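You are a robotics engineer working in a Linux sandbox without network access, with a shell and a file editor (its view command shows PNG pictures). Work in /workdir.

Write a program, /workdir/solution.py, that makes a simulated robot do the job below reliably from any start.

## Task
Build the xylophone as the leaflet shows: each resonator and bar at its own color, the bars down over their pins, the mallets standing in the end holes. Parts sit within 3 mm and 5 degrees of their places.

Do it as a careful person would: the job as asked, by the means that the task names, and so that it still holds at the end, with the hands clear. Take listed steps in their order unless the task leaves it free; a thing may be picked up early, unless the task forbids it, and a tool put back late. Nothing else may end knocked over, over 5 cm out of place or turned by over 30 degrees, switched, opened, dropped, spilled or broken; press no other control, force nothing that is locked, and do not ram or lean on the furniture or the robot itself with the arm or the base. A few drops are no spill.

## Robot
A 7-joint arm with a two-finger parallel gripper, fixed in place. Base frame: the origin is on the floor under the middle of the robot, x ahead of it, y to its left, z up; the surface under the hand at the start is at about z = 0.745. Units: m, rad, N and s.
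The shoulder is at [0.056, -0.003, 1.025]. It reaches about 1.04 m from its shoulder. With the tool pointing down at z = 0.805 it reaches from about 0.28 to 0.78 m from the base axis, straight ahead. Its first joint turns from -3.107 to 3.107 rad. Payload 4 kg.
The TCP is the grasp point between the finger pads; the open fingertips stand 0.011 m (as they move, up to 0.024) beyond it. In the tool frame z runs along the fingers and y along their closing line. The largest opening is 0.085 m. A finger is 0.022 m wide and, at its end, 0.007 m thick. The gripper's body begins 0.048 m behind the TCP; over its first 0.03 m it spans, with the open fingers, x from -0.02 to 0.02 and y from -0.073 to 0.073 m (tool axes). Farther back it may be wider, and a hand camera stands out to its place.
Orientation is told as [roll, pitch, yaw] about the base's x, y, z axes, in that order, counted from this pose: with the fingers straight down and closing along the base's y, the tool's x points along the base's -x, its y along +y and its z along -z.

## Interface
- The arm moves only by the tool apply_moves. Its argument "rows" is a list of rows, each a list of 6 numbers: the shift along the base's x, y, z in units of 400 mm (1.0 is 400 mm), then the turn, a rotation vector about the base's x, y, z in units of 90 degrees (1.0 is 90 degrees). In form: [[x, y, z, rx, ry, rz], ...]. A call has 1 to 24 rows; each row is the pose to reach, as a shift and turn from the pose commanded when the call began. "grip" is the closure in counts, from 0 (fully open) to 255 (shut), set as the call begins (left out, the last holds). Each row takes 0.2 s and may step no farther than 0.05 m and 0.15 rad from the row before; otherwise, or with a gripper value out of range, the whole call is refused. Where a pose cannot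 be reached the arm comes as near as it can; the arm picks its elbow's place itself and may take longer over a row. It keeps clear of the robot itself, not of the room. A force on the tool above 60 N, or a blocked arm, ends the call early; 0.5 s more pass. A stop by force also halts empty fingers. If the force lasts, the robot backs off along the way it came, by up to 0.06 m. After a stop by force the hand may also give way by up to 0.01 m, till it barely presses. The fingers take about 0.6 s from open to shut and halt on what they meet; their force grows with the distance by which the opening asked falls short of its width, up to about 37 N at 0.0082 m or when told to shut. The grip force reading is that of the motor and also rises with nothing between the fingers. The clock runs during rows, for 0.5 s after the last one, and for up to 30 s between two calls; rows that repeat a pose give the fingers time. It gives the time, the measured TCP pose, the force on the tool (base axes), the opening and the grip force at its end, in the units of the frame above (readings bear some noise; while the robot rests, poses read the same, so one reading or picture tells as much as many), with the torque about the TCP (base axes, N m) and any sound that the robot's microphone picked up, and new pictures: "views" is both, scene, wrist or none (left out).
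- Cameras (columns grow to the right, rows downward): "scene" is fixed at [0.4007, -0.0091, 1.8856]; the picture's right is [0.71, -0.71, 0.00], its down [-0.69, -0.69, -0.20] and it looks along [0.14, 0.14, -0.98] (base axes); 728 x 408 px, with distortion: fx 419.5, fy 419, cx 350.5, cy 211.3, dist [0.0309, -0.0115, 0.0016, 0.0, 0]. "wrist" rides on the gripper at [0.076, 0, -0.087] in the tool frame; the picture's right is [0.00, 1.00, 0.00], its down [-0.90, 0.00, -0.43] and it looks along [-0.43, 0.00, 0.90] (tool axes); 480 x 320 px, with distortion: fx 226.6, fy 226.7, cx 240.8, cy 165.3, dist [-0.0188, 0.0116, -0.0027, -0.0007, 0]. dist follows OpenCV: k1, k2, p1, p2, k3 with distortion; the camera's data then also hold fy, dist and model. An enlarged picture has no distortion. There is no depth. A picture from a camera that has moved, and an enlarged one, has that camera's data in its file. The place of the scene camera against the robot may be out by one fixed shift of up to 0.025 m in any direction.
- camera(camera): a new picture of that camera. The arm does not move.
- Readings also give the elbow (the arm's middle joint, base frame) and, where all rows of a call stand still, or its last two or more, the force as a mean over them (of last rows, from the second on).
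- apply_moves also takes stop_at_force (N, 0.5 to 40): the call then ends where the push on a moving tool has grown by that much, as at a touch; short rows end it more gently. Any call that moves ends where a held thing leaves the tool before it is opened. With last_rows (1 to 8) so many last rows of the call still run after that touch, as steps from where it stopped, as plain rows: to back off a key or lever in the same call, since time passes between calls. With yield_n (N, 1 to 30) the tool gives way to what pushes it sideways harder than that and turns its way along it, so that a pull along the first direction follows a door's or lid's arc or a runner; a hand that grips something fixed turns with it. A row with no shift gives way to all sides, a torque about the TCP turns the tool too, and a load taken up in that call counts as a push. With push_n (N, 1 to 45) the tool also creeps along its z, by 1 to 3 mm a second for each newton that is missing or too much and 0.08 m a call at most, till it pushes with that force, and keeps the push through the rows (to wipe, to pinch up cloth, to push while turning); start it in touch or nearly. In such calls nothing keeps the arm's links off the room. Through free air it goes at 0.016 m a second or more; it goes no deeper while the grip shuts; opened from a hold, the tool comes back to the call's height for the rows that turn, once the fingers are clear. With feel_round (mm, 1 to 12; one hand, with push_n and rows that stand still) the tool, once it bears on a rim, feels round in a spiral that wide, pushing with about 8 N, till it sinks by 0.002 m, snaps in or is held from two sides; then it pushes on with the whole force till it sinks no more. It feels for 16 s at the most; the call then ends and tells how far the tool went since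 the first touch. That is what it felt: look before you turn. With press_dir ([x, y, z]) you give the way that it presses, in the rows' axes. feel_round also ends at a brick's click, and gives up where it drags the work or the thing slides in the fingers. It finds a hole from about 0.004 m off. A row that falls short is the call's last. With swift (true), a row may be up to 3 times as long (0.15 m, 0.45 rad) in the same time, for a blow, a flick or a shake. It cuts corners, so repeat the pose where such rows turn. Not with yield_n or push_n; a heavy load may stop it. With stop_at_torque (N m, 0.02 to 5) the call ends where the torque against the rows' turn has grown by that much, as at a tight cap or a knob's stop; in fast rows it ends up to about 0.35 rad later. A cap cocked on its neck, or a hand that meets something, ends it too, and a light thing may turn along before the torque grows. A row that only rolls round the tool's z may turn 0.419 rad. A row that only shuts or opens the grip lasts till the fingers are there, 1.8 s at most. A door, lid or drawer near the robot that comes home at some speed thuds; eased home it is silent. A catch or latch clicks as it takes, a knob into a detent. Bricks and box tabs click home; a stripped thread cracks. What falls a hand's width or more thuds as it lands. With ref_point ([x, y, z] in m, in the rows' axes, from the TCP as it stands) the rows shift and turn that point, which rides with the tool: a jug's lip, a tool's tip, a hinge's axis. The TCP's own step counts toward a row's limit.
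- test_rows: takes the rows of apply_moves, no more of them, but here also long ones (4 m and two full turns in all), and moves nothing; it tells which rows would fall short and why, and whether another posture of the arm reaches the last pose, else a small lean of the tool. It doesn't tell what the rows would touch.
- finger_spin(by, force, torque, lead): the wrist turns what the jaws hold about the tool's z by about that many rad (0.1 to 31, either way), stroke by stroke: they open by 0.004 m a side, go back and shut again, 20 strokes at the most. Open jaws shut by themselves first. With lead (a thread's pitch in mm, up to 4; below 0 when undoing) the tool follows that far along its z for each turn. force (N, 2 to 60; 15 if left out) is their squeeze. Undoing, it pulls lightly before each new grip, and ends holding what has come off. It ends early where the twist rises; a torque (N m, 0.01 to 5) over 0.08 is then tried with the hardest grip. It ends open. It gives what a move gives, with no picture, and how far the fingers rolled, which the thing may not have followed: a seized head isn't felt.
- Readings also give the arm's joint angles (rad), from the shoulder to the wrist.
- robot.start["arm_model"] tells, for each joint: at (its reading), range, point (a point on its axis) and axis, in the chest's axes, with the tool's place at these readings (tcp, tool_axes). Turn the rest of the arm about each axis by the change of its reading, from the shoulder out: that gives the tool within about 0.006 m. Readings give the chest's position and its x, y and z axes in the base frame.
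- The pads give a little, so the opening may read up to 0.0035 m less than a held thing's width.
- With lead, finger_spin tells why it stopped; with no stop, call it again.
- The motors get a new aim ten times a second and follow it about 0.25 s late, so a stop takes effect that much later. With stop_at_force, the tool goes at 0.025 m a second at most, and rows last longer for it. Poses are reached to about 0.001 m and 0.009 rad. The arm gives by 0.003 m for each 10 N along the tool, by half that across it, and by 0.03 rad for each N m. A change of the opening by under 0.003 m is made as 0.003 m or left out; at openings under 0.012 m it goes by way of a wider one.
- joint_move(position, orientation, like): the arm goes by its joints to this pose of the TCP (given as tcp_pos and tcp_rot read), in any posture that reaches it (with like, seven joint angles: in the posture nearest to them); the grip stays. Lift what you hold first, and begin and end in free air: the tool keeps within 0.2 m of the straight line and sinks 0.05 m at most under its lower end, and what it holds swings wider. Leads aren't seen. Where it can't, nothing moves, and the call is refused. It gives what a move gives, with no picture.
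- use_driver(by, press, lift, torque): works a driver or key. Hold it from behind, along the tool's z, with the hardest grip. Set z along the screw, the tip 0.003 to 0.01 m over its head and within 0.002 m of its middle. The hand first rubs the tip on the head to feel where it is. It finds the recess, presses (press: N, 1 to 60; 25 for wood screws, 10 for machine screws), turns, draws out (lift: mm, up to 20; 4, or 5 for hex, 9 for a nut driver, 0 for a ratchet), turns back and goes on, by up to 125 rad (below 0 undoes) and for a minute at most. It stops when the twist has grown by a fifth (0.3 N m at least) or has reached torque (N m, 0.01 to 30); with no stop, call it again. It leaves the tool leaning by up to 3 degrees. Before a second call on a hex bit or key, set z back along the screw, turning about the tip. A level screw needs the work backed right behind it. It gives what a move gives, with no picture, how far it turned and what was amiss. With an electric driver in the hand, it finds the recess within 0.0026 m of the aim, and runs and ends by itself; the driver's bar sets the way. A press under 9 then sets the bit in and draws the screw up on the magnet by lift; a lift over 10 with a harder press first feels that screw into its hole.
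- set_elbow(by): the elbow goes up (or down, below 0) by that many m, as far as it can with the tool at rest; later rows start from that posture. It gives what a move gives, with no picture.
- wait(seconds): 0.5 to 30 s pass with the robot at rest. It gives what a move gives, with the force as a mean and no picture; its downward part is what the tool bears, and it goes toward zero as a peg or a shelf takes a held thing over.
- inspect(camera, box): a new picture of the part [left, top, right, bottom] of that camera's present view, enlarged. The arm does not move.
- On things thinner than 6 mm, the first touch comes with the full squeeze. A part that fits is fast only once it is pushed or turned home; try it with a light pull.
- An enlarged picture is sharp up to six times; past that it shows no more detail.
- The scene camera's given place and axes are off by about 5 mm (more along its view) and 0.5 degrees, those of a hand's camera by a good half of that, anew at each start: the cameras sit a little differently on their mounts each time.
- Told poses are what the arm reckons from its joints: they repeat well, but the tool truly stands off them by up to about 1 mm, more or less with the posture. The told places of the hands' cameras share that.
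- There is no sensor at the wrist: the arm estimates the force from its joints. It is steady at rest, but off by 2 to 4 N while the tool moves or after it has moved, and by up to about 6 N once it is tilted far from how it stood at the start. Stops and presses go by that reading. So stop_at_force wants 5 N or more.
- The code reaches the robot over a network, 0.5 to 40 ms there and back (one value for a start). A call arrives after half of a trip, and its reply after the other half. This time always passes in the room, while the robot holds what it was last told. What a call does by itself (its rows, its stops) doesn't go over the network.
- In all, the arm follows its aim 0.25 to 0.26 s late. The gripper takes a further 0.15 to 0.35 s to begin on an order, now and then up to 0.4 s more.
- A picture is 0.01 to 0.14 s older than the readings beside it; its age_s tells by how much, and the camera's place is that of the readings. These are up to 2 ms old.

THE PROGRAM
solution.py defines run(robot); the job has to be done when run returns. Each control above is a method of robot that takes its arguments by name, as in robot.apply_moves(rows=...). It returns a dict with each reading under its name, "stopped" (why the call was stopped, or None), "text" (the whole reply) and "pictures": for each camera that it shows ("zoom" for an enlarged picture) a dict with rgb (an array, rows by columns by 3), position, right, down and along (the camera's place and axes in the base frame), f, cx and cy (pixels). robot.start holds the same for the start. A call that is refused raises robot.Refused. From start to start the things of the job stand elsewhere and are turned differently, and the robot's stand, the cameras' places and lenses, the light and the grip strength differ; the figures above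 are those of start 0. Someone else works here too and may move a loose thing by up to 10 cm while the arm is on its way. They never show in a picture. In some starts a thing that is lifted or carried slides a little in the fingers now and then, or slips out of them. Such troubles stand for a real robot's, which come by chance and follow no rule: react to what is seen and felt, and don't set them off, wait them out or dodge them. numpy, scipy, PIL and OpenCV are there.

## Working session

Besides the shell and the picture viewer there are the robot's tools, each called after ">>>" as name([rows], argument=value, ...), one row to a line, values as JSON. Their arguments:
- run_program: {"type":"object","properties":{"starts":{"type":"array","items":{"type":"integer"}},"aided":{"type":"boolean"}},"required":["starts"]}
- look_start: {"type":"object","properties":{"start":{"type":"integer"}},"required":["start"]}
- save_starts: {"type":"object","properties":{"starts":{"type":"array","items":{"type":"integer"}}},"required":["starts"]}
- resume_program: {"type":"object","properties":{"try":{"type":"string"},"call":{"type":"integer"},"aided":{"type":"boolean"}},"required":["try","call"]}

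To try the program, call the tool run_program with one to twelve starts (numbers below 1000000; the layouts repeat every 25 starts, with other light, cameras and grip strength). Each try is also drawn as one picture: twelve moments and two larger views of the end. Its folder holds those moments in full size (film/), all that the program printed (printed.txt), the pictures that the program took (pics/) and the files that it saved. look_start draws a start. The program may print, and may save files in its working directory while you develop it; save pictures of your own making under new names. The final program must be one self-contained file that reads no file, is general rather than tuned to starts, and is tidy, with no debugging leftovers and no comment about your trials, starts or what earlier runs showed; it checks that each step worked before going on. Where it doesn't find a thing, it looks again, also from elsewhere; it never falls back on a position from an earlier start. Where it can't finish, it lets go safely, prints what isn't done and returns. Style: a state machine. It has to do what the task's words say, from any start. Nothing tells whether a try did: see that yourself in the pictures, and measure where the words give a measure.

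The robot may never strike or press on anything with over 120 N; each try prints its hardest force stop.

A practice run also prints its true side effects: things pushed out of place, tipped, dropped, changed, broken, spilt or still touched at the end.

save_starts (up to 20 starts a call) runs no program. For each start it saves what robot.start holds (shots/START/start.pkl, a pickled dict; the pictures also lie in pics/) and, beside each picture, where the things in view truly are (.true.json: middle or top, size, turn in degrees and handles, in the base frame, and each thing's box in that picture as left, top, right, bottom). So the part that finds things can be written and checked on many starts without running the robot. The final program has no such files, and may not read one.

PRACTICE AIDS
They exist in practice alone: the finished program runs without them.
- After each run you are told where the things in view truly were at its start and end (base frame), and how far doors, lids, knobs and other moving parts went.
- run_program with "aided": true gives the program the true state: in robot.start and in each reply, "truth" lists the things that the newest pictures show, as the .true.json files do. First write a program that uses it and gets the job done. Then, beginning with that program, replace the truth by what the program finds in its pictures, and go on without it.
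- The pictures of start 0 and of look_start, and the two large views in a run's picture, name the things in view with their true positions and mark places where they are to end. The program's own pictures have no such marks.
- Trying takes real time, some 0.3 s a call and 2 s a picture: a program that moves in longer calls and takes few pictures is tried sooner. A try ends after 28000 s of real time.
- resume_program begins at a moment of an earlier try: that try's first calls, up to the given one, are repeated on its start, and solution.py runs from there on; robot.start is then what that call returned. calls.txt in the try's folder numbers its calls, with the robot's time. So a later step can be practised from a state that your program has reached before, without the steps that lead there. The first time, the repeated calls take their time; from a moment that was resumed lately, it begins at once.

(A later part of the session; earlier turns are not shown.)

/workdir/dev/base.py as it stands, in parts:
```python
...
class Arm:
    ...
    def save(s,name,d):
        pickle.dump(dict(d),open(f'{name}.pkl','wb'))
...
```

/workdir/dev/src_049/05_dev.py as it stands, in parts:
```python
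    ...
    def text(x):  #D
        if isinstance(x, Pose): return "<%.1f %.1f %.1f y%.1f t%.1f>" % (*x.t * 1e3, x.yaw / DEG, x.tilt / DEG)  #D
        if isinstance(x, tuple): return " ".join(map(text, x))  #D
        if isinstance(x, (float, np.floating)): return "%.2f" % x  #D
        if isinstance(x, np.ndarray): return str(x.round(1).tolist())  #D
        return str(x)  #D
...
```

```bash
cd /workdir/dev; cat src/60_plan*
```

```text
# ================================================================ planning
EASY_COST = 11


@dataclass
class Transfer:
    """A way to take a part (as turned by `spin`) and set it down at `goal`; `seat` is that goal
    in the frame's axes, or None where the part is only set down to be gripped anew."""
    grip: Grip
    spin: Pose
    goal: Pose
    seat: Pose
    cost: float


def backed_off(tool, distance):
    """The pose raised within the plane of the finger pads."""
    closing = tool.R[:, 1]
    return tool.shifted(distance * unit(EZ - closing[2] * closing))


def effort(tool, grip, opening, rise, obstacles):
    """What it costs to come down to a pose with open fingers; infinite where that can't be done."""
    path = [backed_off(tool, share * rise) for share in (0, 0.5, 1)]
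    if not (in_reach(path[0]) and in_reach(path[2])):
        return np.inf
    points, margins = hand_points(round(opening / MM))
    points = points + (tip_depth(grip.width) - tip_depth(opening)) * EZ
    pads = np.abs(points[:, 1]) < opening / 2 + 0.0075
    cost = (wrist_angles(tool)[1] / (100 * DEG)) ** 2
    for pose, wanted in zip(path, (0.003, 0.006, 0.006)):
        room = clearance(pose @ points, obstacles, margins, enough=0.015)
        if room < 0.8 * MM and (room < -3 * MM or clearance(pose @ points[pads], obstacles) < 1 * MM or clearance(
                pose @ points, [box for box in obstacles if not box.light], margins) < 0.8 * MM):
            return np.inf
        cost += max(wanted - room, 0) / (2 * MM)
    return cost


def mistrust(part, tool):
    """The added cost of a grip that is like one that has failed."""
    return 5 * sum(np.linalg.norm(failed.t - tool.t) < 0.008 and np.abs(failed.R - tool.R).max() < 0.35
                   for failed in part.failed_grips)


def best_transfer(part, pose, goals, obstacles, mounting, onward=lambda goal: 0.0):
    """The cheapest transfer to one of the goals, each given as (cost, pose, seat).

    `onward` gives the added cost of going on from a goal.
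    """
    best, lowest = None, np.inf
    least = min((cost for cost, _, _ in goals), default=np.inf)
    for grip in part.all_grips:
        if grip.cost + least >= lowest:
            break
        if not mounting:
            grip = replace(grip, release=max(grip.release, min(grip.width + 0.014, 0.085)))
        elif not grip.exact:
            continue
        takes = [(effort(tool, grip, grip.opening, HOVER, obstacles) + mistrust(part, tool), spin)
                 for spin in part.spins for tool in [pose @ spin @ grip.pose] if gripping(tool)]
        take, spin = min(takes, key=lambda entry: entry[0], default=(np.inf, None))
        rise = HOVER / 2 + (part.entry if mounting else 0)
        for cost, goal, seat in sorted(goals, key=lambda entry: entry[0]):
            cost += grip.cost + take
            if cost >= lowest:
                break
            if gripping(grip.putting(goal)):
                cost += effort(grip.putting(goal), grip, grip.release, rise, obstacles)
                if cost < lowest and cost + onward(goal) < lowest:
                    best, lowest = Transfer(grip, spin, goal, seat, cost), cost + onward(goal)
    return best


def gripping(tool):
    """Whether the fingers point downward and close across a roughly level line."""
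    return tool.R[2, 2] < -0.3 and abs(tool.R[2, 1]) < 0.6


def stopovers(scene, part, rest):
    """Goals on the bare table for a part to lie in one of its rests.

    The room in front of the frame is kept for the parts that are due; others stay near their places.
    """
    wish, others = scene.frame @ np.array([0, -0.18, 0]), scene.obstacles(part)[1:]
    if part not in scene.step:
        wish = part.pose.t
        others += [box.grown(0.04) for other in scene.step if other.pose for box in other.solids()]
    spots = scene.bare[(scene.bare[:, 2] > 0.035) & (np.hypot(*(scene.bare - SHOULDER).T[:2]) < 0.82)]
    ground = spots * (1, 1, 0) + TABLE_Z * EZ
    spots = spots[np.min([box.distance(ground) for box in others], axis=0) > 0.035]
    costs = np.linalg.norm(spots[:, :2] - wish[:2], axis=1) / 0.05 + np.maximum(0.08 - spots[:, 2], 0) / 0.02
    chosen = []
    for index in np.argsort(costs):
        if len(chosen) < 40 and all(np.linalg.norm(spots[index, :2] - spots[other, :2]) > 0.06 for other in chosen):
            chosen.append(index)
    goals = []
    for index, spin in product(chosen, ALL_ROUND[::2]):
        goal = flat([*spots[index, :2], TABLE_Z], scene.frame.yaw) @ spin @ rest
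        body = part.surface(goal, 0.02)
        if scene.room_at(body).min() > 0.015 and clearance(body, others) > 0.02:
            goals.append((costs[index], goal, None))
    return goals


def plan_transfer(scene, part, pose=None, foresight=True):
    """The next transfer toward the part's seat: straight there, or by way of the table.

    A part that is not yet due only goes to the table.
    """
    @lru_cache(None)
    def onward(goal):
        if not (foresight and due):
            return 0.0
        following = plan_transfer(scene, part, part.settled(goal, []), False)
        return max(following.cost - EASY_COST, 0) if following else np.inf

    pose, obstacles, due = pose or part.pose, scene.obstacles(part), part in scene.step
    seats = [(0.0, scene.frame @ seat, seat) for seat in (part.seats(scene.mounted) if due else [])]
    transfer = best_transfer(part, pose, seats, obstacles, True)
    for rest in part.rests[:part.disorder(pose) + foresight]:
        transfer = transfer or best_transfer(part, pose, stopovers(scene, part, rest), obstacles, False, onward)
    return transfer


def plan_shelving(scene, part, grip):
    """The best goal on the table for a part that is held by this grip, or None."""
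    obstacles = scene.obstacles(part)[1:]
    for rest in part.rests:
        options = [(cost + effort(grip.putting(goal), grip, grip.release, HOVER, obstacles), goal)
                   for cost, spot, _ in stopovers(scene, part, rest) for spin in part.spins
                   for goal in [spot @ spin] if gripping(grip.putting(goal))]
        cost, goal = min(options, key=lambda option: option[0], default=(np.inf, None))
        if cost < np.inf:
            return goal
    return None


def grippable(part, pose, obstacles):
    return any(effort(tool, grip, grip.opening, HOVER, obstacles) < np.inf for grip in part.all_grips
               for spin in part.spins for tool in [pose @ spin @ grip.pose] if gripping(tool))


def plan_clearing(scene, part):
    """A loose neighbour that keeps the fingers from the part and can be taken away, or None."""
    def freed(*without):
        return grippable(part, part.pose, scene.obstacles(part, *without))

    near = scene.neighbours(part)[:4]
    if freed() or not freed(*near):
        return None
    return next((other for other in sorted(near, key=lambda other: not freed(other))
                 if plan_transfer(scene, other)), None)


def touches(part, obstacles):
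    """Poses in which the shut fingertips can press on the part's ridge, best first."""
    box = max(part.solids(), key=lambda box: box.half.max())
    axis, long = box.pose.R[:, box.half.argmax()], box.half.max()
    ridge = box.pose.t + (box.bounds[1][2] - box.pose.t[2] - long * abs(axis[2])) * EZ
    options = []
    for share, heading, lean in product((0, -0.5, 0.5, -1, 1), np.arange(0, 360, 30), np.arange(-45, 46, 15)):
        R = down(heading * DEG, np.cross(level(heading * DEG), EZ) * lean * DEG)
        lowest = R @ (-0.011 * np.sign(R[2, 0].round(3)), 0, tip_depth(0))
        tool = Pose(ridge + share * (long - 0.015) * axis - lowest, R)
        options.append((effort(tool, SHUT, 0, HOVER, obstacles) + 6 * abs(share) + abs(lean) / 20, tool))
    return [tool for cost, tool in sorted(options, key=lambda option: option[0]) if cost < np.inf]


def free_shifts(scene, part, obstacles):
    """The ways in which the part can slide, as (shift, pose at the end, room there), shortest first."""
    body = part.surface()
    bottom = body[:, 2].min()
    walls = [box for box in obstacles if box.bounds[1][2] > bottom + 0.005]
    floors = [box for box in obstacles if box.bounds[1][2] <= bottom + 0.005]
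    known = [box.grown(0.015) for box in scene.trays + part.solids()]
    tightest = min(clearance(body, walls), 0) - 1 * MM
    ways = sorted(map(level, np.arange(0, 360, 10) * DEG), key=lambda way: way @ (part.pose.t - SHOULDER))
    for distance, way in product((0.02, 0.04, 0.07, 0.11, 0.16, 0.22), ways):
        rooms = [clearance(body + along * way, walls) for along in np.arange(distance, 0, -0.007)]
        shadow = (body + distance * way) * (1, 1, 0)
        outside = np.all([box.distance(shadow + TRAY_Z * EZ) > 0 for box in known], axis=0)
        strange = outside & (scene.room_at(shadow) == 0)
        below = [box for box in floors if box.distance(shadow + box.pose.t * EZ).min() < 0]
        ground = max((box.bounds[1][2] for box in below), default=0)
        if min(rooms) > tightest and strange.mean() < 0.1 and ground > bottom - 0.025:
            yield distance * way, part.rested(part.pose.shifted(distance * way), ground), rooms[0]


def plan_drag(scene, part):
    """A touch and a shift that bring the part to where it can be gripped, else to the most room."""
    obstacles = scene.obstacles(part)
    tools, best, most = touches(part, obstacles)[:60], None, 0.0
    for shift, pose, room in free_shifts(scene, part, obstacles):
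        tool = next((tool for tool in tools
                     if all(effort(tool.shifted(share * shift), SHUT, 0, HOVER, obstacles) < np.inf
                            for share in (1, 0.5, 0.75, 0.25))), None)
        if tool and all(grippable(part, pose.shifted(miss * unit(shift)), obstacles) for miss in (-0.008, 0.004)):
            return tool, shift
        if tool and room > most:
            best, most = (tool, shift), room
    return best


def plan_path(start, target, points, margins, obstacles):
    """Rows to the target by the lowest way over the obstacles, arched where no level one will do."""
    best, most = None, -np.inf
    for arch, rise in product((0, 0.08), np.arange(0, 0.34, 0.03)):
        z = min(start.t[2], target.t[2]) + rise
        up, over = (within_reach(pose.shifted((z - pose.t[2]) * EZ)) if z > pose.t[2] else pose
                    for pose in (start, target))
        across = between(up, over)
        across[:-1] = [within_reach(pose.shifted(arch * np.sin(np.pi * index / len(across)) * EZ))
                       for index, pose in enumerate(across[:-1], 1)]
        descent = between(over, target) if over is not target else []
        room = np.inf
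        for pose in across + descent:
            aside = min(np.linalg.norm((pose.t - end.t)[:2]) + 0.2 * np.linalg.norm(rotvec(pose.R @ end.R.T))
                        for end in (start, target))
            room = min(room, clearance(pose @ points, obstacles, margins) - min(0.002 + aside / 2, 0.02))
        if room > most + 1 * MM:
            best, most = [up] * (up is not start) + across + descent, room
        if room > 0:
            break
    log("  path", len(best), "room", most / MM, "top", max(p.t[2] for p in best)) if most < 0 else None  #D
    return chain(start, *((pose, 0.045) for pose in best), twist=0.14)
```

```bash
cd /workdir/dev; cat src/70_build*
```

```text
# ================================================================ the job
class State(Enum):
    FIND_FRAME = auto()
    CALIBRATE = auto()
    SURVEY = auto()
    SEARCH = auto()
    CHOOSE = auto()
    LOCATE = auto()
    APPROACH = auto()
    MAKE_ROOM = auto()
    DRAG = auto()
    PICK = auto()
    MOUNT = auto()
    SET_DOWN = auto()
    CHECK = auto()
    TRUE_UP = auto()
    RECOVER = auto()
    REVIEW = auto()
    PARK = auto()
    END = auto()


# Where the survey looks, in the frame's axes, and the hand's heading from the frame's back.
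SURVEY_STOPS = ((-0.33, -0.07, 90), (-0.30, -0.16, 0), (-0.32, 0.08, 0), (-0.10, 0.20, 0), (0, -0.14, 0),
                (0.30, -0.16, 0), (0.33, 0.06, 0), (0.30, 0.16, -90), (0.36, -0.07, -90))


class Builder:
    """The state machine; each state's method does its work and names the next state.

    A failed check, a refused call or a measurement that can't be computed leads to RECOVER.
    PATIENCE is how many such setbacks one part may have, ENDURANCE how many the whole job.
    """
    PATIENCE, ENDURANCE = 12, 40

    def __init__(self, robot):
        self.arm, self.scene = Arm(robot), Scene()
        self.part = self.transfer = self.held = None
        self.views = []
        self.surveys = self.setbacks = self.retries = 0
        self.reviewed = True

    def run(self):
        state = State.FIND_FRAME
        state = resumed(self) or state  #D
        while state is not State.END:
            snapshot(self, state)  #D
            log("%.0f #%d" % (self.arm.reading["time_s"], Counted.calls), state.name, self.part and self.part.name)  #D
            try:
                state = getattr(self, state.name.lower())()
            except (Setback, self.arm.robot.Refused, ValueError, cv2.error):
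                import sys, traceback  #D
                log("SETBACK", self.part and self.part.name, sys.exc_info()[1], "" if isinstance(sys.exc_info()[1], Setback) else traceback.format_exc())  #D
                self.setbacks += 1
                state = State.END if state is State.PARK else State.RECOVER
            if self.setbacks > self.ENDURANCE + self.PATIENCE * bool(self.held) and state is not State.END:
                state = State.PARK

    # ------------------------------------------------------------ moving and measuring
    def travel(self, target, gap=None, settle=2):
        """Goes to a pose, over whatever stands in the way."""
        points, margins = hand_points(round(max(self.arm.gap, gap or 0) / MM))
        if self.held:
            load = self.part.surface(self.held, 0.012)
            points, margins = np.vstack([points, load]), np.r_[margins, np.zeros(len(load))]
        obstacles = self.scene.obstacles(self.part if self.held else None)
        self.arm.run(plan_path(self.arm.aim, target, points, margins, obstacles), gap, settle)

    def go_to_see(self, point, heading, distance, lean=0.0, sides=(0.0,), gap=None):
        """Goes to the first vantage on a point that leaves the hand clear of everything."""
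        points, margins = hand_points(round(max(self.arm.gap, gap or 0) / MM))
        obstacles = self.scene.obstacles()
        self.arm.straighten()
        for farther, aside in product(np.arange(0, 0.2, 0.04), sides):
            tool = self.arm.vantage(point, heading, distance + farther, lean, aside)
            if clearance(tool @ points, obstacles, margins) > 0.025:
                break
        self.travel(tool, gap)

    def measure(self, views, starts, sigma, axes=None, margin=0.02):
        part = self.part
        found = best_fit(views, part.edges, starts, sigma, 3 * MM, self.scene.screens(part), axes, 0.85, margin)
        RECS.append((part.name, "held" if self.held else "rest", len(PICS), len(views), starts[0], found.pose, found.support))  #D
        return found

    def follow_frame(self, view):
        """Measures the frame in a view, so that what is held can be set against it."""
        found = self.scene.fit_frame(view, around(self.scene.frame, 4 * MM), leeway(2, 0.7, 0.1, 0.5))
        log("  frame", found.support, found.count, self.scene.frame.inv @ found.pose)  #D
        if found.support < 0.5:
            raise Setback("the frame is not where it was")
        self.scene.set_frame(found.pose)

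    def follow_held(self, view):
        """Measures how the part sits in the fingers.

        It is likeliest to have slid downward; a long part may also have been gripped elsewhere along it.
        """
        expected, closing = view.tool @ self.held, view.tool.R[:, 1]
        sag = unit(closing[2] * closing - EZ)
        pads = Pose(view.tool @ (tip_depth(self.arm.gap) * EZ), np.column_stack([np.cross(closing, sag), closing, sag]))
        slides = sorted(product((0, -3, 3, -6, 6, -10, 10), (0, 3, 7), (0, -3, 3, -7, 7, -12, 12)),
                        key=lambda slide: np.linalg.norm(np.multiply(slide, (3, 0.5, 1))))
        starts = [pads @ Pose((x * MM, 0, z * MM), turn(EY, pitch * DEG)) @ pads.inv @ expected
                  for x, z, pitch in slides]
        if isinstance(self.part, Mallet):
            starts[:1] = self.part.leanings(expected, 0 * EZ)
        sigma = np.r_[0.5 * MM, 1 * MM, 2.5 * MM, 2 * DEG, 3 * DEG, 1.5 * DEG]
        found = self.measure([view], starts, sigma, pads.R, margin=0.08)
        if found.support < 0.65 and isinstance(self.part, Slat):
            along = [expected @ Pose(x * MM * EX) for x in sorted(range(-68, 69, 4), key=abs)]
            moved = self.measure([view], along, leeway(3, 0.5, 0.5, 1))
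            found = moved if moved.support > found.support + 0.2 else found
        log("  held", found.support, found.count, (view.tool.R.T @ (found.pose.t - expected.t)) / MM, view.tool.R.T @ rotvec(found.pose.R @ expected.R.T) / DEG)  #D
        if found.support < (0.5 if self.transfer.seat else 0.3):
            raise Setback("the part is not in the fingers as it was")
        self.held, self.part.pose = view.tool.inv @ found.pose, found.pose

    def follow_neighbours(self, view):
        """Measures the loose parts around the part in work, as far as the view shows them."""
        for other in self.scene.neighbours(self.part):
            self.scene.confirm([view], other)

    def holding(self):
        return abs(self.arm.gap - self.transfer.grip.width) < 0.0055

    def let_go(self):
        """Opens the fingers and draws them up off the part."""
        self.arm.grip(self.transfer.grip.release)
        self.held = None
        self.arm.run(chain(self.arm.aim, (backed_off(self.arm.aim, 0.02), 0.01),
                           (within_reach(backed_off(self.arm.aim, HOVER)), 0.03)))

    # ------------------------------------------------------------ finding things
    def find_frame(self):
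        arm, scene = self.arm, self.scene
        score, hint = search_frame(arm.look_from_above(), np.array([0.35, 0, 0]), 0.8, scene.bars)
        hints = [hint.t] * (score > 0.35)
        if scene.frame:
            hints.insert(0, scene.frame.t)
        else:
            arm.unfold(bearing(hint.t - SHOULDER) if hints else 0.0)
        for spot in hints + [SHOULDER * EX + 0.52 * level(angle * DEG) + DECK_Z * EZ for angle in (0, -45, 45)]:
            for _ in range(2):
                arm.straighten()
                arm.move(within_reach(arm.aim.shifted(EZ * max(1.05 - arm.aim.t[2], 0))),
                         arm.vantage(spot, bearing(spot - SHOULDER), 0.34, 10 * DEG))
                view = arm.look()
                score, guess = search_frame(view, spot, 0.45, scene.bars)
                scene.set_frame(guess)
                found = scene.fit_frame(view, around(guess, 4 * MM), leeway(5, 5, 0, 2), Slat)
                log("  seek", score, found.support, found.count, found.pose)  #D
                if found.support > 0.6 and found.count > 80:
                    scene.set_frame(found.pose)
                    return State.CALIBRATE if arm.mount is arm.told_mount else State.SURVEY
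                if score < 0.35:
                    break
                spot = guess.t
        return State.PARK

    def calibrate(self):
        """Finds how the camera truly sits on the hand, from five views of the frame."""
        arm, frame = self.arm, self.scene.frame
        deck = Box(frame, np.array([*DECK_HALF, 0])).corners()
        tools, sightings = [], []
        for along, twist, lean in ((-0.1, 0, 17), (0, 80, 0), (0, 0, 0), (0, -80, 0), (0.1, 0, 17)):
            R = down(frame.yaw + (90 + twist) * DEG, frame.R[:, 0] * lean * DEG)
            arm.move(within_reach(Pose(frame @ (along * EX) - 0.15 * R[:, 2], R)), settle=4)
            view = arm.look(deck)
            found = self.scene.fit_frame(view, around(frame, 5 * MM, 10 * MM, 15 * MM), leeway(5, 4, 0, 2))
            found = self.scene.fit_frame(view, [found.pose], leeway(5, 5, 2, 2))
            if found.support < 0.6:
                raise Setback("the frame is not where it was")
            tools.append(view.tool)
            sightings.append(view.camera.inv @ found.pose)
        mount, frame, worst = calibrate(arm.told_mount, tools, sightings, frame)
        log("  calibrated", worst / MM, (arm.told_mount.inv @ mount).t / MM, frame)  #D
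        if worst > 2 * MM:
            raise Setback("the views of the frame disagree")
        arm.mount, self.scene.frame = mount, frame
        return State.SURVEY

    def survey(self):
        """Looks over the whole table, from other places each time."""
        arm, frame = self.arm, self.scene.frame
        shift = 0.07 * level(2.4 * self.surveys) * (self.surveys > 0)
        self.surveys += 1
        arm.move(within_reach(arm.aim.shifted(EZ * max(1.07 - arm.aim.t[2], 0))), gap=0.085, settle=0)
        views = []
        for along, across, twist in SURVEY_STOPS:
            point = frame @ (np.array([along, across, -DECK_HEIGHT]) + shift)
            arm.straighten()
            arm.move(arm.vantage(point, frame.yaw + (90 + twist) * DEG, 0.45, (25 if across > 0.18 else 8) * DEG))
            views.append(arm.look_ahead())
        self.scene.take_in(views)
        if any(part.lost for part in self.scene.parts) and self.surveys < 2:
            return State.SURVEY
        return State.CHOOSE

    def search(self):
        """Looks from three sides around the place where a lost part was last."""
        scene = self.scene
        part = next((part for part in scene.parts if part.lost and part.pose), None)
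        if part:
            spot, views = np.r_[part.pose.t[:2], TABLE_Z + 0.04], []
            for twist, aside in ((-50, 14), (0, 0), (50, -14)):
                self.go_to_see(spot, bearing(spot - SHOULDER) + twist * DEG, 0.40, sides=(aside * DEG,), gap=0.085)
                views.append(self.arm.look_ahead())
            scene.revise(Survey(views, Pose(spot), (0.3, 0.3), [scene.frame_box()]))
        return State.SURVEY if any(part.lost for part in scene.parts) else State.CHOOSE

    def choose(self):
        """Picks the next part in the leaflet's order."""
        step = self.scene.step
        if not (self.reviewed or any(part.seat for part in step)):
            return State.REVIEW
        self.part = min((part for part in step if not part.seat), key=lambda part: part.setbacks // 3, default=None)
        if not self.part or self.part.setbacks >= self.PATIENCE:
            return State.PARK
        if self.part.lost:
            self.part.setbacks += 2
            return State.SURVEY
        return State.LOCATE

    def locate(self):
        """Looks at the part from near by; from more sides where it lies askew or seems out of grasp."""
        arm, scene, part, last = self.arm, self.scene, self.part, self.part.pose
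        transfer = plan_transfer(scene, part)
        middle = last @ (part.tip / 2)
        outward = bearing(middle - SHOULDER)
        heading = heading_and_lean(last @ transfer.spin @ transfer.grip.pose)[0] if transfer else outward
        inward = np.copysign(DEG, np.sin(outward - heading))
        views = self.views = []
        for twist, side in ((0, 20), (0, -20), (90, -20)):
            self.go_to_see(middle, heading + inward * twist, part.sight, sides=(inward * side, -inward * side),
                           gap=max(transfer.grip.opening, 0.05) if transfer else 0.085)
            views.append(arm.look(part.corners(margin=0.012)))
            found = self.measure(views, part.vicinity(last), part.leeway(last), margin=0.1)
            log("  aside", found.support, found.count, last.inv @ found.pose)  #D
            if len(views) == 1:
                self.recognise(found)
                sight, sunk = found.pose.t - views[0].camera.t, last.t[2] - found.pose.t[2]
                found.pose = found.pose.shifted(sight / sight[2] * np.clip(sunk, -3 * MM, 3 * MM))
            if found.support > 0.45:
                part.pose = part.settled(found.pose, views)
            self.follow_neighbours(views[-1])
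            if part.sits_at_place(scene.frame.inv @ part.pose):
                part.seat = scene.frame.inv @ part.pose
                return State.CHOOSE
            self.transfer = plan_transfer(scene, part)
            if self.transfer and not part.askew:
                break
        return State.APPROACH if self.transfer else State.MAKE_ROOM

    def recognise(self, found):
        """Makes sure that a fit has the part's edges and, unless that was doubted before, its paint."""
        part = self.part
        if found.support < 0.45 or (part.doubts(part.pose) < 2 and part.likeness(self.views, found.pose) < 0.1
                                    and part.likeness([self.arm.look()], found.pose) < 0.1):
            part.false_places.append(part.pose.t)
            part.pose = part.pose if len(part.false_places) % 2 else None
            raise Setback("the part is not where it was")

    def approach(self):
        """Hovers over the part and looks once more; plans anew where it lies otherwise than thought."""
        arm, part = self.arm, self.part
        for tries_left in (2, 1, 0):
            transfer = self.transfer
            hover = backed_off(part.pose @ transfer.spin @ transfer.grip.pose, HOVER)
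            log("  plan", transfer.cost, transfer.grip.pose, "seat" if transfer.seat else transfer.goal, "tool", hover, heading_and_lean(hover)[0] / DEG)  #D
            self.travel(hover, transfer.grip.opening, settle=3)
            above = arm.look(part.corners(margin=0.008))
            views = [*self.views, above]
            found = self.measure(views, part.variants(part.pose), part.leeway(part.pose))
            latest = self.measure([above], [part.grounded(part.settled(found.pose, []))], leeway(1.5, 0.3, 0.3, 0.5))
            if latest.support < 0.45:
                latest = self.measure([above], [found.pose], leeway(2, 2, 1, 1))
            log("  above", found.support, latest.support, latest.count, part.pose.inv @ latest.pose, latest.pose)  #D
            if latest.support < 0.45:
                raise Setback("the part is not where it was")
            before, part.pose = part.pose, part.settled(latest.pose, views)
            if np.linalg.norm(rotvec(before.R.T @ part.pose.R)) < 5 * DEG or not tries_left:
                return State.PICK
            self.transfer = plan_transfer(self.scene, part)
            if not self.transfer:
                return State.MAKE_ROOM

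    # ------------------------------------------------------------ handling
    def make_room(self):
        """Turns to a neighbour that is in the way of the part, or else has the part dragged."""
        self.part.setbacks += 1
        neighbour = plan_clearing(self.scene, self.part)
        self.part = neighbour or self.part
        return State.LOCATE if neighbour else State.DRAG

    def drag(self):
        """Presses the shut fingertips on the part and draws it into the open."""
        arm, part, plan = self.arm, self.part, plan_drag(self.scene, self.part)
        if not plan:
            raise Setback("there is no way to grip the part")
        tool, shift = plan
        log("  drag", tool, shift / MM)  #D
        self.transfer = None
        self.travel(backed_off(tool, HOVER), gap=0.0)
        if arm.creep((backed_off(tool, 0.01), 0.005), (backed_off(tool, -0.01), 0.002), force=6.0):
            raise Setback("the fingertips did not meet the part")
        if arm.tool.t[2] > tool.t[2] + 0.006:
            raise Setback("the fingers met something on their way down")
        log("  touched", (arm.tool.t - tool.t) / MM, arm.reading["contact_force"])  #D
        arm.wipe(shift)
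        log("  wiped", (arm.tool.t - tool.t) / MM, arm.reading["contact_force"])  #D
        self.rise()
        part.pose, part.lost = part.pose.shifted(shift), True
        return State.SEARCH

    def pick(self):
        arm, part, grip = self.arm, self.part, self.transfer.grip
        part.pose = part.pose @ self.transfer.spin
        tool = part.pose @ grip.pose
        part.failed_grips.append(tool)
        arm.creep((backed_off(tool, HOVER - 0.01), 0.005), (tool, 0.005))
        short = np.linalg.norm(arm.tool.t - tool.t)
        if short > 2.5 * MM:
            raise Setback("the fingers met something on their way down")
        arm.grip(grip.width - 0.009)
        log("  gripped", arm.gap / MM, arm.reading["grip_force"], (arm.tool.t - tool.t) / MM, arm.reading["contact_force"])  #D
        if not self.holding():
            raise Setback("the fingers did not close on the part")
        part.failed_grips.pop()
        self.held, self.retries = arm.tool.inv @ part.pose, 0
        self.held.t[1] -= (self.held @ grip.pose.t)[1]
        lifted = within_reach(arm.aim.shifted(HOVER * EZ))
        arm.run(chain(arm.aim, (arm.aim.shifted(0.01 * EZ), 0.005), (lifted, 0.015)), settle=0)
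        return State.MOUNT if self.transfer.seat else State.SET_DOWN

    def correction(self, goal):
        """The turn that the held part needs to lie like its goal."""
        part = self.part
        return goal.R @ part.pose.R.T if len(part.spins) < 3 else swing(part.pose.R[:, 2], goal.R[:, 2])

    def aligned(self, goal, lift, R=np.eye(3)):
        """The aim that turns the held part by R and brings its tip over that of its goal."""
        part, aim = self.part, self.arm.aim
        return Pose(goal @ part.tip + lift * EZ + R @ (aim.t - part.pose @ part.tip), R @ aim.R)

    def line_up(self, goal, lift):
        """Corrects the aim until the readings put the held part squarely over its goal.

        The arm ignores very small steps, so each correction comes by way of a detour.
        """
        arm, part = self.arm, self.part
        for attempt in range(6):
            part.pose = arm.tool @ self.held
            miss = goal @ part.tip + lift * EZ - part.pose @ part.tip
            twist = rotvec(self.correction(goal))
            log("    line", goal.R.T @ miss / MM, (goal.R.T @ twist / DEG * 10))  #D
            slack = 1 + attempt / 5
            square = np.all(np.abs(twist) < slack * np.array([0.5 * DEG, 0.5 * DEG, part.squareness]))
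            if square and np.hypot(*miss[:2]) < slack * 0.5 * MM and abs(miss[2]) < 1.5 * MM:
                return
            target = self.aligned(goal, lift, turn(twist * (not square)))
            detour = Pose(target.t + 0.004 * EZ, turn(EZ, 2 * DEG * (not square)) @ target.R)
            arm.run([*between(arm.aim, detour, 0.012, 0.05), target])

    def sight_seat(self):
        """Measures the frame and the held part in one picture; gives the part's goal."""
        arm, scene, part, seat = self.arm, self.scene, self.part, self.transfer.seat
        deck = Box(scene.frame @ Pose(seat.t * EX), np.array([0.075, 0.05, 0])).corners()
        view = arm.look(np.vstack([deck, part.corners(arm.tool @ self.held, 0.012)]))
        part.pose = view.tool @ self.held
        self.follow_frame(view)
        self.follow_held(view)
        return scene.frame @ seat

    def lower(self, goal):
        """Lowers the lined-up part under a force limit; True where it went all the way."""
        arm, part = self.arm, self.part
        part.pose, drop = arm.tool @ self.held, self.transfer.grip.slant.t[2]
        lift = (part.pose @ part.tip - goal @ part.tip)[2]
        inside, near, home = (arm.aim.shifted((height - lift) * EZ)
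                              for height in (part.entry - 0.005, drop + 0.003, drop - 0.0007))
        arm.creep((inside, 0.0015), (near, 0.005), (home, 0.0015))
        part.pose = arm.tool @ self.held
        log("  lowered", goal.R.T @ (part.pose @ part.tip - goal @ part.tip) / MM, goal.R.T @ rotvec(self.correction(goal)) / DEG * 10, arm.reading["contact_force"], arm.gap / MM)  #D
        return (part.pose @ part.tip - goal @ part.tip)[2] < drop + 3 * MM

    def mount(self):
        """Carries the part over its seat, lines it up by sight and lowers it."""
        arm, part = self.arm, self.part
        goal, lift = self.scene.frame @ self.transfer.seat, part.entry + 0.004
        self.travel(goal.shifted((part.entry + HOVER / 2) * EZ) @ self.held.inv, settle=3)
        for attempt in range(5):
            goal = self.sight_seat()
            arm.run(chain(arm.aim, (self.aligned(goal, lift, self.correction(goal)), 0.012), twist=0.05), settle=3)
            goal = self.sight_seat().shifted(1 * MM * level(2.1 * attempt) * (attempt > 1))
            self.line_up(goal, lift)
            if self.lower(goal):
                self.let_go()
                part.pose = goal
                return State.CHECK
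            back = (goal @ part.tip - part.pose @ part.tip)[2] + lift + 0.006
            arm.creep((arm.aim.shifted(back * EZ), 0.004), force=12.0)
        raise Setback("the part did not go home")

    def set_down(self):
        """Sets the part on the table, to take it anew."""
        arm, part, slant = self.arm, self.part, self.transfer.grip.slant
        goal = self.transfer.goal @ slant
        self.travel(goal.shifted(HOVER / 2 * EZ) @ self.held.inv, settle=3)
        self.follow_held(arm.look(part.corners(arm.tool @ self.held, 0.012)))
        closing = arm.tool.R[:, 1]
        arm.creep((self.aligned(goal, 0.012, turn(closing, closing @ rotvec(self.correction(goal)))), 0.005))
        arm.creep((arm.aim.shifted(-0.020 * EZ), 0.0015), force=5.0)
        part.pose = part.settled(arm.tool @ self.held @ slant.inv, [])
        log("  set down", goal.inv @ part.pose, arm.reading["contact_force"])  #D
        self.let_go()
        part.setbacks += 1
        return State.LOCATE if part in self.scene.step else State.CHOOSE

    def check(self):
        """Sees that the part sits at its place."""
        arm, scene, part, seat = self.arm, self.scene, self.part, self.transfer.seat
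        deck = Box(scene.frame @ Pose(seat.t * EX), np.array([0.075, 0.05, 0])).corners()
        view = arm.look(np.vstack([deck, part.corners()]))
        self.follow_frame(view)
        goal = scene.frame @ seat
        found = self.measure([view], part.seatings(goal), leeway(1.5, 2, 1, 1))
        log("  check", found.support, found.count, goal.inv @ found.pose)  #D
        part.pose = part.settled(found.pose, [view])
        if found.support < 0.4 or not part.sits_at_place(scene.frame.inv @ part.pose):
            raise Setback("the part does not sit at its place")
        if isinstance(part, Slat):
            part.pose = self.measure([view], [goal], leeway(1.5, 0, 0, 1)).pose
        part.seat, self.reviewed = scene.frame.inv @ part.pose, False
        return State.TRUE_UP if isinstance(part, Mallet) else State.CHOOSE

    def true_up(self):
        """A mallet has play in its hole: where it leans far, the pads bring its head over its foot."""
        arm, part, place = self.arm, self.part, self.scene.frame @ self.transfer.seat.t
        lean = (part.pose.t - place) * (1, 1, 0)
        log("  lean", lean / MM, np.linalg.norm(lean) / MM)  #D
        if np.linalg.norm(lean) < part.SWAY + self.retries * 0.1 * MM:
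            return State.CHOOSE
        self.retries += 1
        rim = part.entry / part.LENGTH
        foot = (part.PLAY * unit(lean) - rim * lean) / (1 - rim)
        roll, pitch, _ = np.cross(level(bearing(place - SHOULDER)), EZ)
        grips = [pinch(place + foot, 2 * part.HEAD, 0.015, outward, False, 0.008, outward * pitch, outward * roll,
                       bearing(lean) / DEG + side) for outward, side in product((0, 8, 16, 24), (-90, 90))]
        obstacles = self.scene.obstacles(part)
        costs = [grip.cost + effort(grip.pose, grip, grip.opening, HOVER, obstacles) for grip in grips]
        if min(costs) == np.inf or self.retries > 2 * self.PATIENCE:
            return State.CHOOSE
        grip = grips[np.argmin(costs)]
        arm.straighten(unfolding=False)
        self.travel(backed_off(grip.pose, HOVER), grip.opening)
        if not arm.creep((grip.pose, 0.005)):
            raise Setback("the fingers met something on their way down")
        arm.grip(grip.width + 1.5 * MM)
        self.let_go()
        return State.CHECK

    def recover(self):
        """Tries again to mount what is still held, or sets it down; else gets the hand free.

        A part that the grip can't lay down gets more tries.
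        """
        arm, part = self.arm, self.part
        arm.look()  #D
        arm.look_from_above()  #D
        if self.held and self.holding() and self.transfer.seat:
            self.rise()
            arm.straighten(unfolding=False)
            goal = plan_shelving(self.scene, part, self.transfer.grip)
            self.retries += 1
            if self.retries < (2 if goal else 5):
                return State.MOUNT
            if goal:
                self.transfer = Transfer(self.transfer.grip, Pose(), goal, None, 0.0)
                return State.SET_DOWN
        self.free_hand()
        if part and not part.seat:
            part.lost = True
            part.setbacks += 1
        return State.FIND_FRAME if arm.mount is arm.told_mount else State.REVIEW

    def rise(self):
        """Draws the hand up, giving up where it meets something."""
        self.arm.creep((within_reach(backed_off(self.arm.aim, HOVER)), 0.005), force=15.0)

    def free_hand(self):
        """Lets go of what is held once it rests on something, and draws the hand up."""
        arm = self.arm
        if self.held:
            self.part.pose = arm.tool @ self.held
            if self.holding():
                arm.creep((arm.aim.shifted((TABLE_Z - self.part.corners()[:, 2].min() - 0.01) * EZ), 0.004))
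                self.part.pose = arm.tool @ self.held
            self.held = None
        if self.transfer and arm.gap < self.transfer.grip.opening - 2 * MM:
            arm.grip(self.transfer.grip.opening)
        self.rise()

    def review(self):
        """Sees that the frame is where it was and that the mounted parts sit at their places."""
        arm, scene = self.arm, self.scene
        views = []
        for side in (-1, 1):
            half = Box(scene.frame @ Pose(side * 0.09 * EX), np.array([0.11, 0.09, 0.02]))
            self.go_to_see(half.pose.t, scene.frame.yaw + 90 * DEG, 0.30, 5 * DEG, gap=0.085)
            views.append(arm.look(half.corners()))
            found = scene.fit_frame(views[-1], around(scene.frame, 4 * MM), leeway(2, 0.7, 0.1, 0.5))
            log("  frame", found.support, found.count, scene.frame.inv @ found.pose)  #D
            if found.support < 0.5:
                self.setbacks += 1
                return State.FIND_FRAME
            scene.set_frame(found.pose)
        for part in scene.mounted:
            if isinstance(part, (Bar, Mallet)) or not scene.bars:
                scene.confirm(views, part)
        self.reviewed = True
        return State.SEARCH if any(part.lost for part in scene.parts) else State.CHOOSE

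    def park(self):
        """Leaves the hand empty and clear of everything."""
        arm = self.arm
        self.free_hand()
        arm.move(within_reach(arm.aim.shifted(EZ * max(1.1 - arm.aim.t[2], 0))))
        ahead = bearing(arm.aim.t - SHOULDER)
        arm.move(Pose(SHOULDER * EX + 0.32 * level(ahead) + 1.12 * EZ, down(ahead)))
        return State.END


def run(robot):
    global LOGF  #D
    LOGF = open("log.txt", "w")  #D
    robot = Counted(robot)  #D
    builder = Builder(robot)
    try:  #D
        builder.run()  #DD
    finally:  #D
        plain = lambda x: (x.t, x.R) if isinstance(x, Pose) else x  #D
        pickle.dump(dict(pics=[tuple(map(plain, p)) for p in PICS], recs=[tuple(map(plain, p)) for p in RECS], snaps=SNAPS), open("dev.pkl", "wb"))  #D
    undone = [part.name for part in builder.scene.loose]
    print("Not mounted: " + ", ".join(undone) if undone else "The xylophone is built.")
```

```bash
cd /workdir/runs/049_start324; sed -n 235,275p calls.txt | cut -c1-230; cat pics/258_zoom.json; python3 - <<'EOF'
import glob, json
from PIL import Image, ImageDraw
fs = sorted(glob.glob('pics/*_zoom.png'))
calls=[l.split() for l in open('calls.txt')]
ins=[c for c in calls if c[3] in('inspect',)]
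print(len(fs), len(ins))
for f,c in zip(fs,ins):
    if 186<int(c[0])<260: print(f,c)
EOF
```

```text
235 450.3 s set_elbow
236 452.6 s apply_moves
237 452.6 s inspect
238 457.2 s apply_moves
239 457.3 s inspect
240 459.4 s set_elbow
241 461.9 s apply_moves
242 461.9 s inspect
243 466.2 s apply_moves
244 466.2 s inspect
245 472.1 s apply_moves
246 476.3 s apply_moves
247 478.4 s apply_moves
248 481.2 s apply_moves
249 484.3 s apply_moves
250 484.3 s inspect
251 486.6 s apply_moves
252 486.6 s inspect
253 489.0 s apply_moves
254 489.0 s inspect
255 493.1 s apply_moves
256 493.1 s inspect
257 495.4 s set_elbow
258 497.9 s apply_moves
259 497.9 s inspect
260 502.1 s apply_moves
261 502.2 s inspect
262 507.5 s apply_moves
263 511.2 s apply_moves
264 513.3 s apply_moves
265 516.0 s apply_moves
266 517.2 s set_elbow
267 519.7 s apply_moves
268 519.7 s inspect
269 521.6 s set_elbow
270 524.0 s apply_moves
271 524.0 s inspect
272 526.3 s apply_moves
273 526.3 s inspect
274 548.6 s apply_moves
275 551.7 s apply_moves
{"position": [0.3676, 0.2397, 1.1431], "right": [0.277, -0.9608, -0.0011], "down": [-0.8671, -0.2504, 0.4305], "along": [-0.414, -0.1184, -0.9026], "f": 513.4, "cx": 49.4, "cy": 309.8, "age_s": 0.026}152 152
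pics/218_zoom.png ['187', '339.9', 's', 'inspect']
pics/221_zoom.png ['190', '349.8', 's', 'inspect']
pics/224_zoom.png ['192', '356.3', 's', 'inspect']
pics/230_zoom.png ['198', '369.6', 's', 'inspect']
pics/237_zoom.png ['204', '382.4', 's', 'inspect']
pics/239_zoom.png ['206', '385.7', 's', 'inspect']
pics/241_zoom.png ['208', '391.4', 's', 'inspect']
pics/248_zoom.png ['214', '409.5', 's', 'inspect']
pics/250_zoom.png ['216', '411.8', 's', 'inspect']
pics/252_zoom.png ['218', '414.2', 's', 'inspect']
pics/255_zoom.png ['220', '420.5', 's', 'inspect']
pics/258_zoom.png ['223', '424.6', 's', 'inspect']
pics/260_zoom.png ['225', '430.4', 's', 'inspect']
pics/267_zoom.png ['231', '446.3', 's', 'inspect']
pics/270_zoom.png ['234', '449.5', 's', 'inspect']
pics/273_zoom.png ['237', '452.6', 's', 'inspect']
pics/275_zoom.png ['239', '457.3', 's', 'inspect']
pics/278_zoom.png ['242', '461.9', 's', 'inspect']
pics/280_zoom.png ['244', '466.2', 's', 'inspect']
pics/287_zoom.png ['250', '484.3', 's', 'inspect']
pics/289_zoom.png ['252', '486.6', 's', 'inspect']
pics/291_zoom.png ['254', '489.0', 's', 'inspect']
pics/293_zoom.png ['256', '493.1', 's', 'inspect']
pics/297_zoom.png ['259', '497.9', 's', 'inspect']
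```

```bash
cd /workdir/runs/049_start324; python3 - <<'EOF'
from PIL import Image, ImageDraw
ids=[230,237,239,241,248,250,252,255,258,260,267,270,273,275,278,280,287,289,291,293]
W,H=400,280
im=Image.new('RGB',(W*4,H*5))
for k,i in enumerate(ids):
    p=Image.open(f'pics/{i:03d}_zoom.png').convert('RGB'); p.thumbnail((W,H))
    d=ImageDraw.Draw(p); d.text((3,3),str(i),fill=(255,255,0))
    im.paste(p,((k%4)*W,(k//4)*H))
im.save('/workdir/pics/f324.png')
EOF
```

```text
(no output)
```

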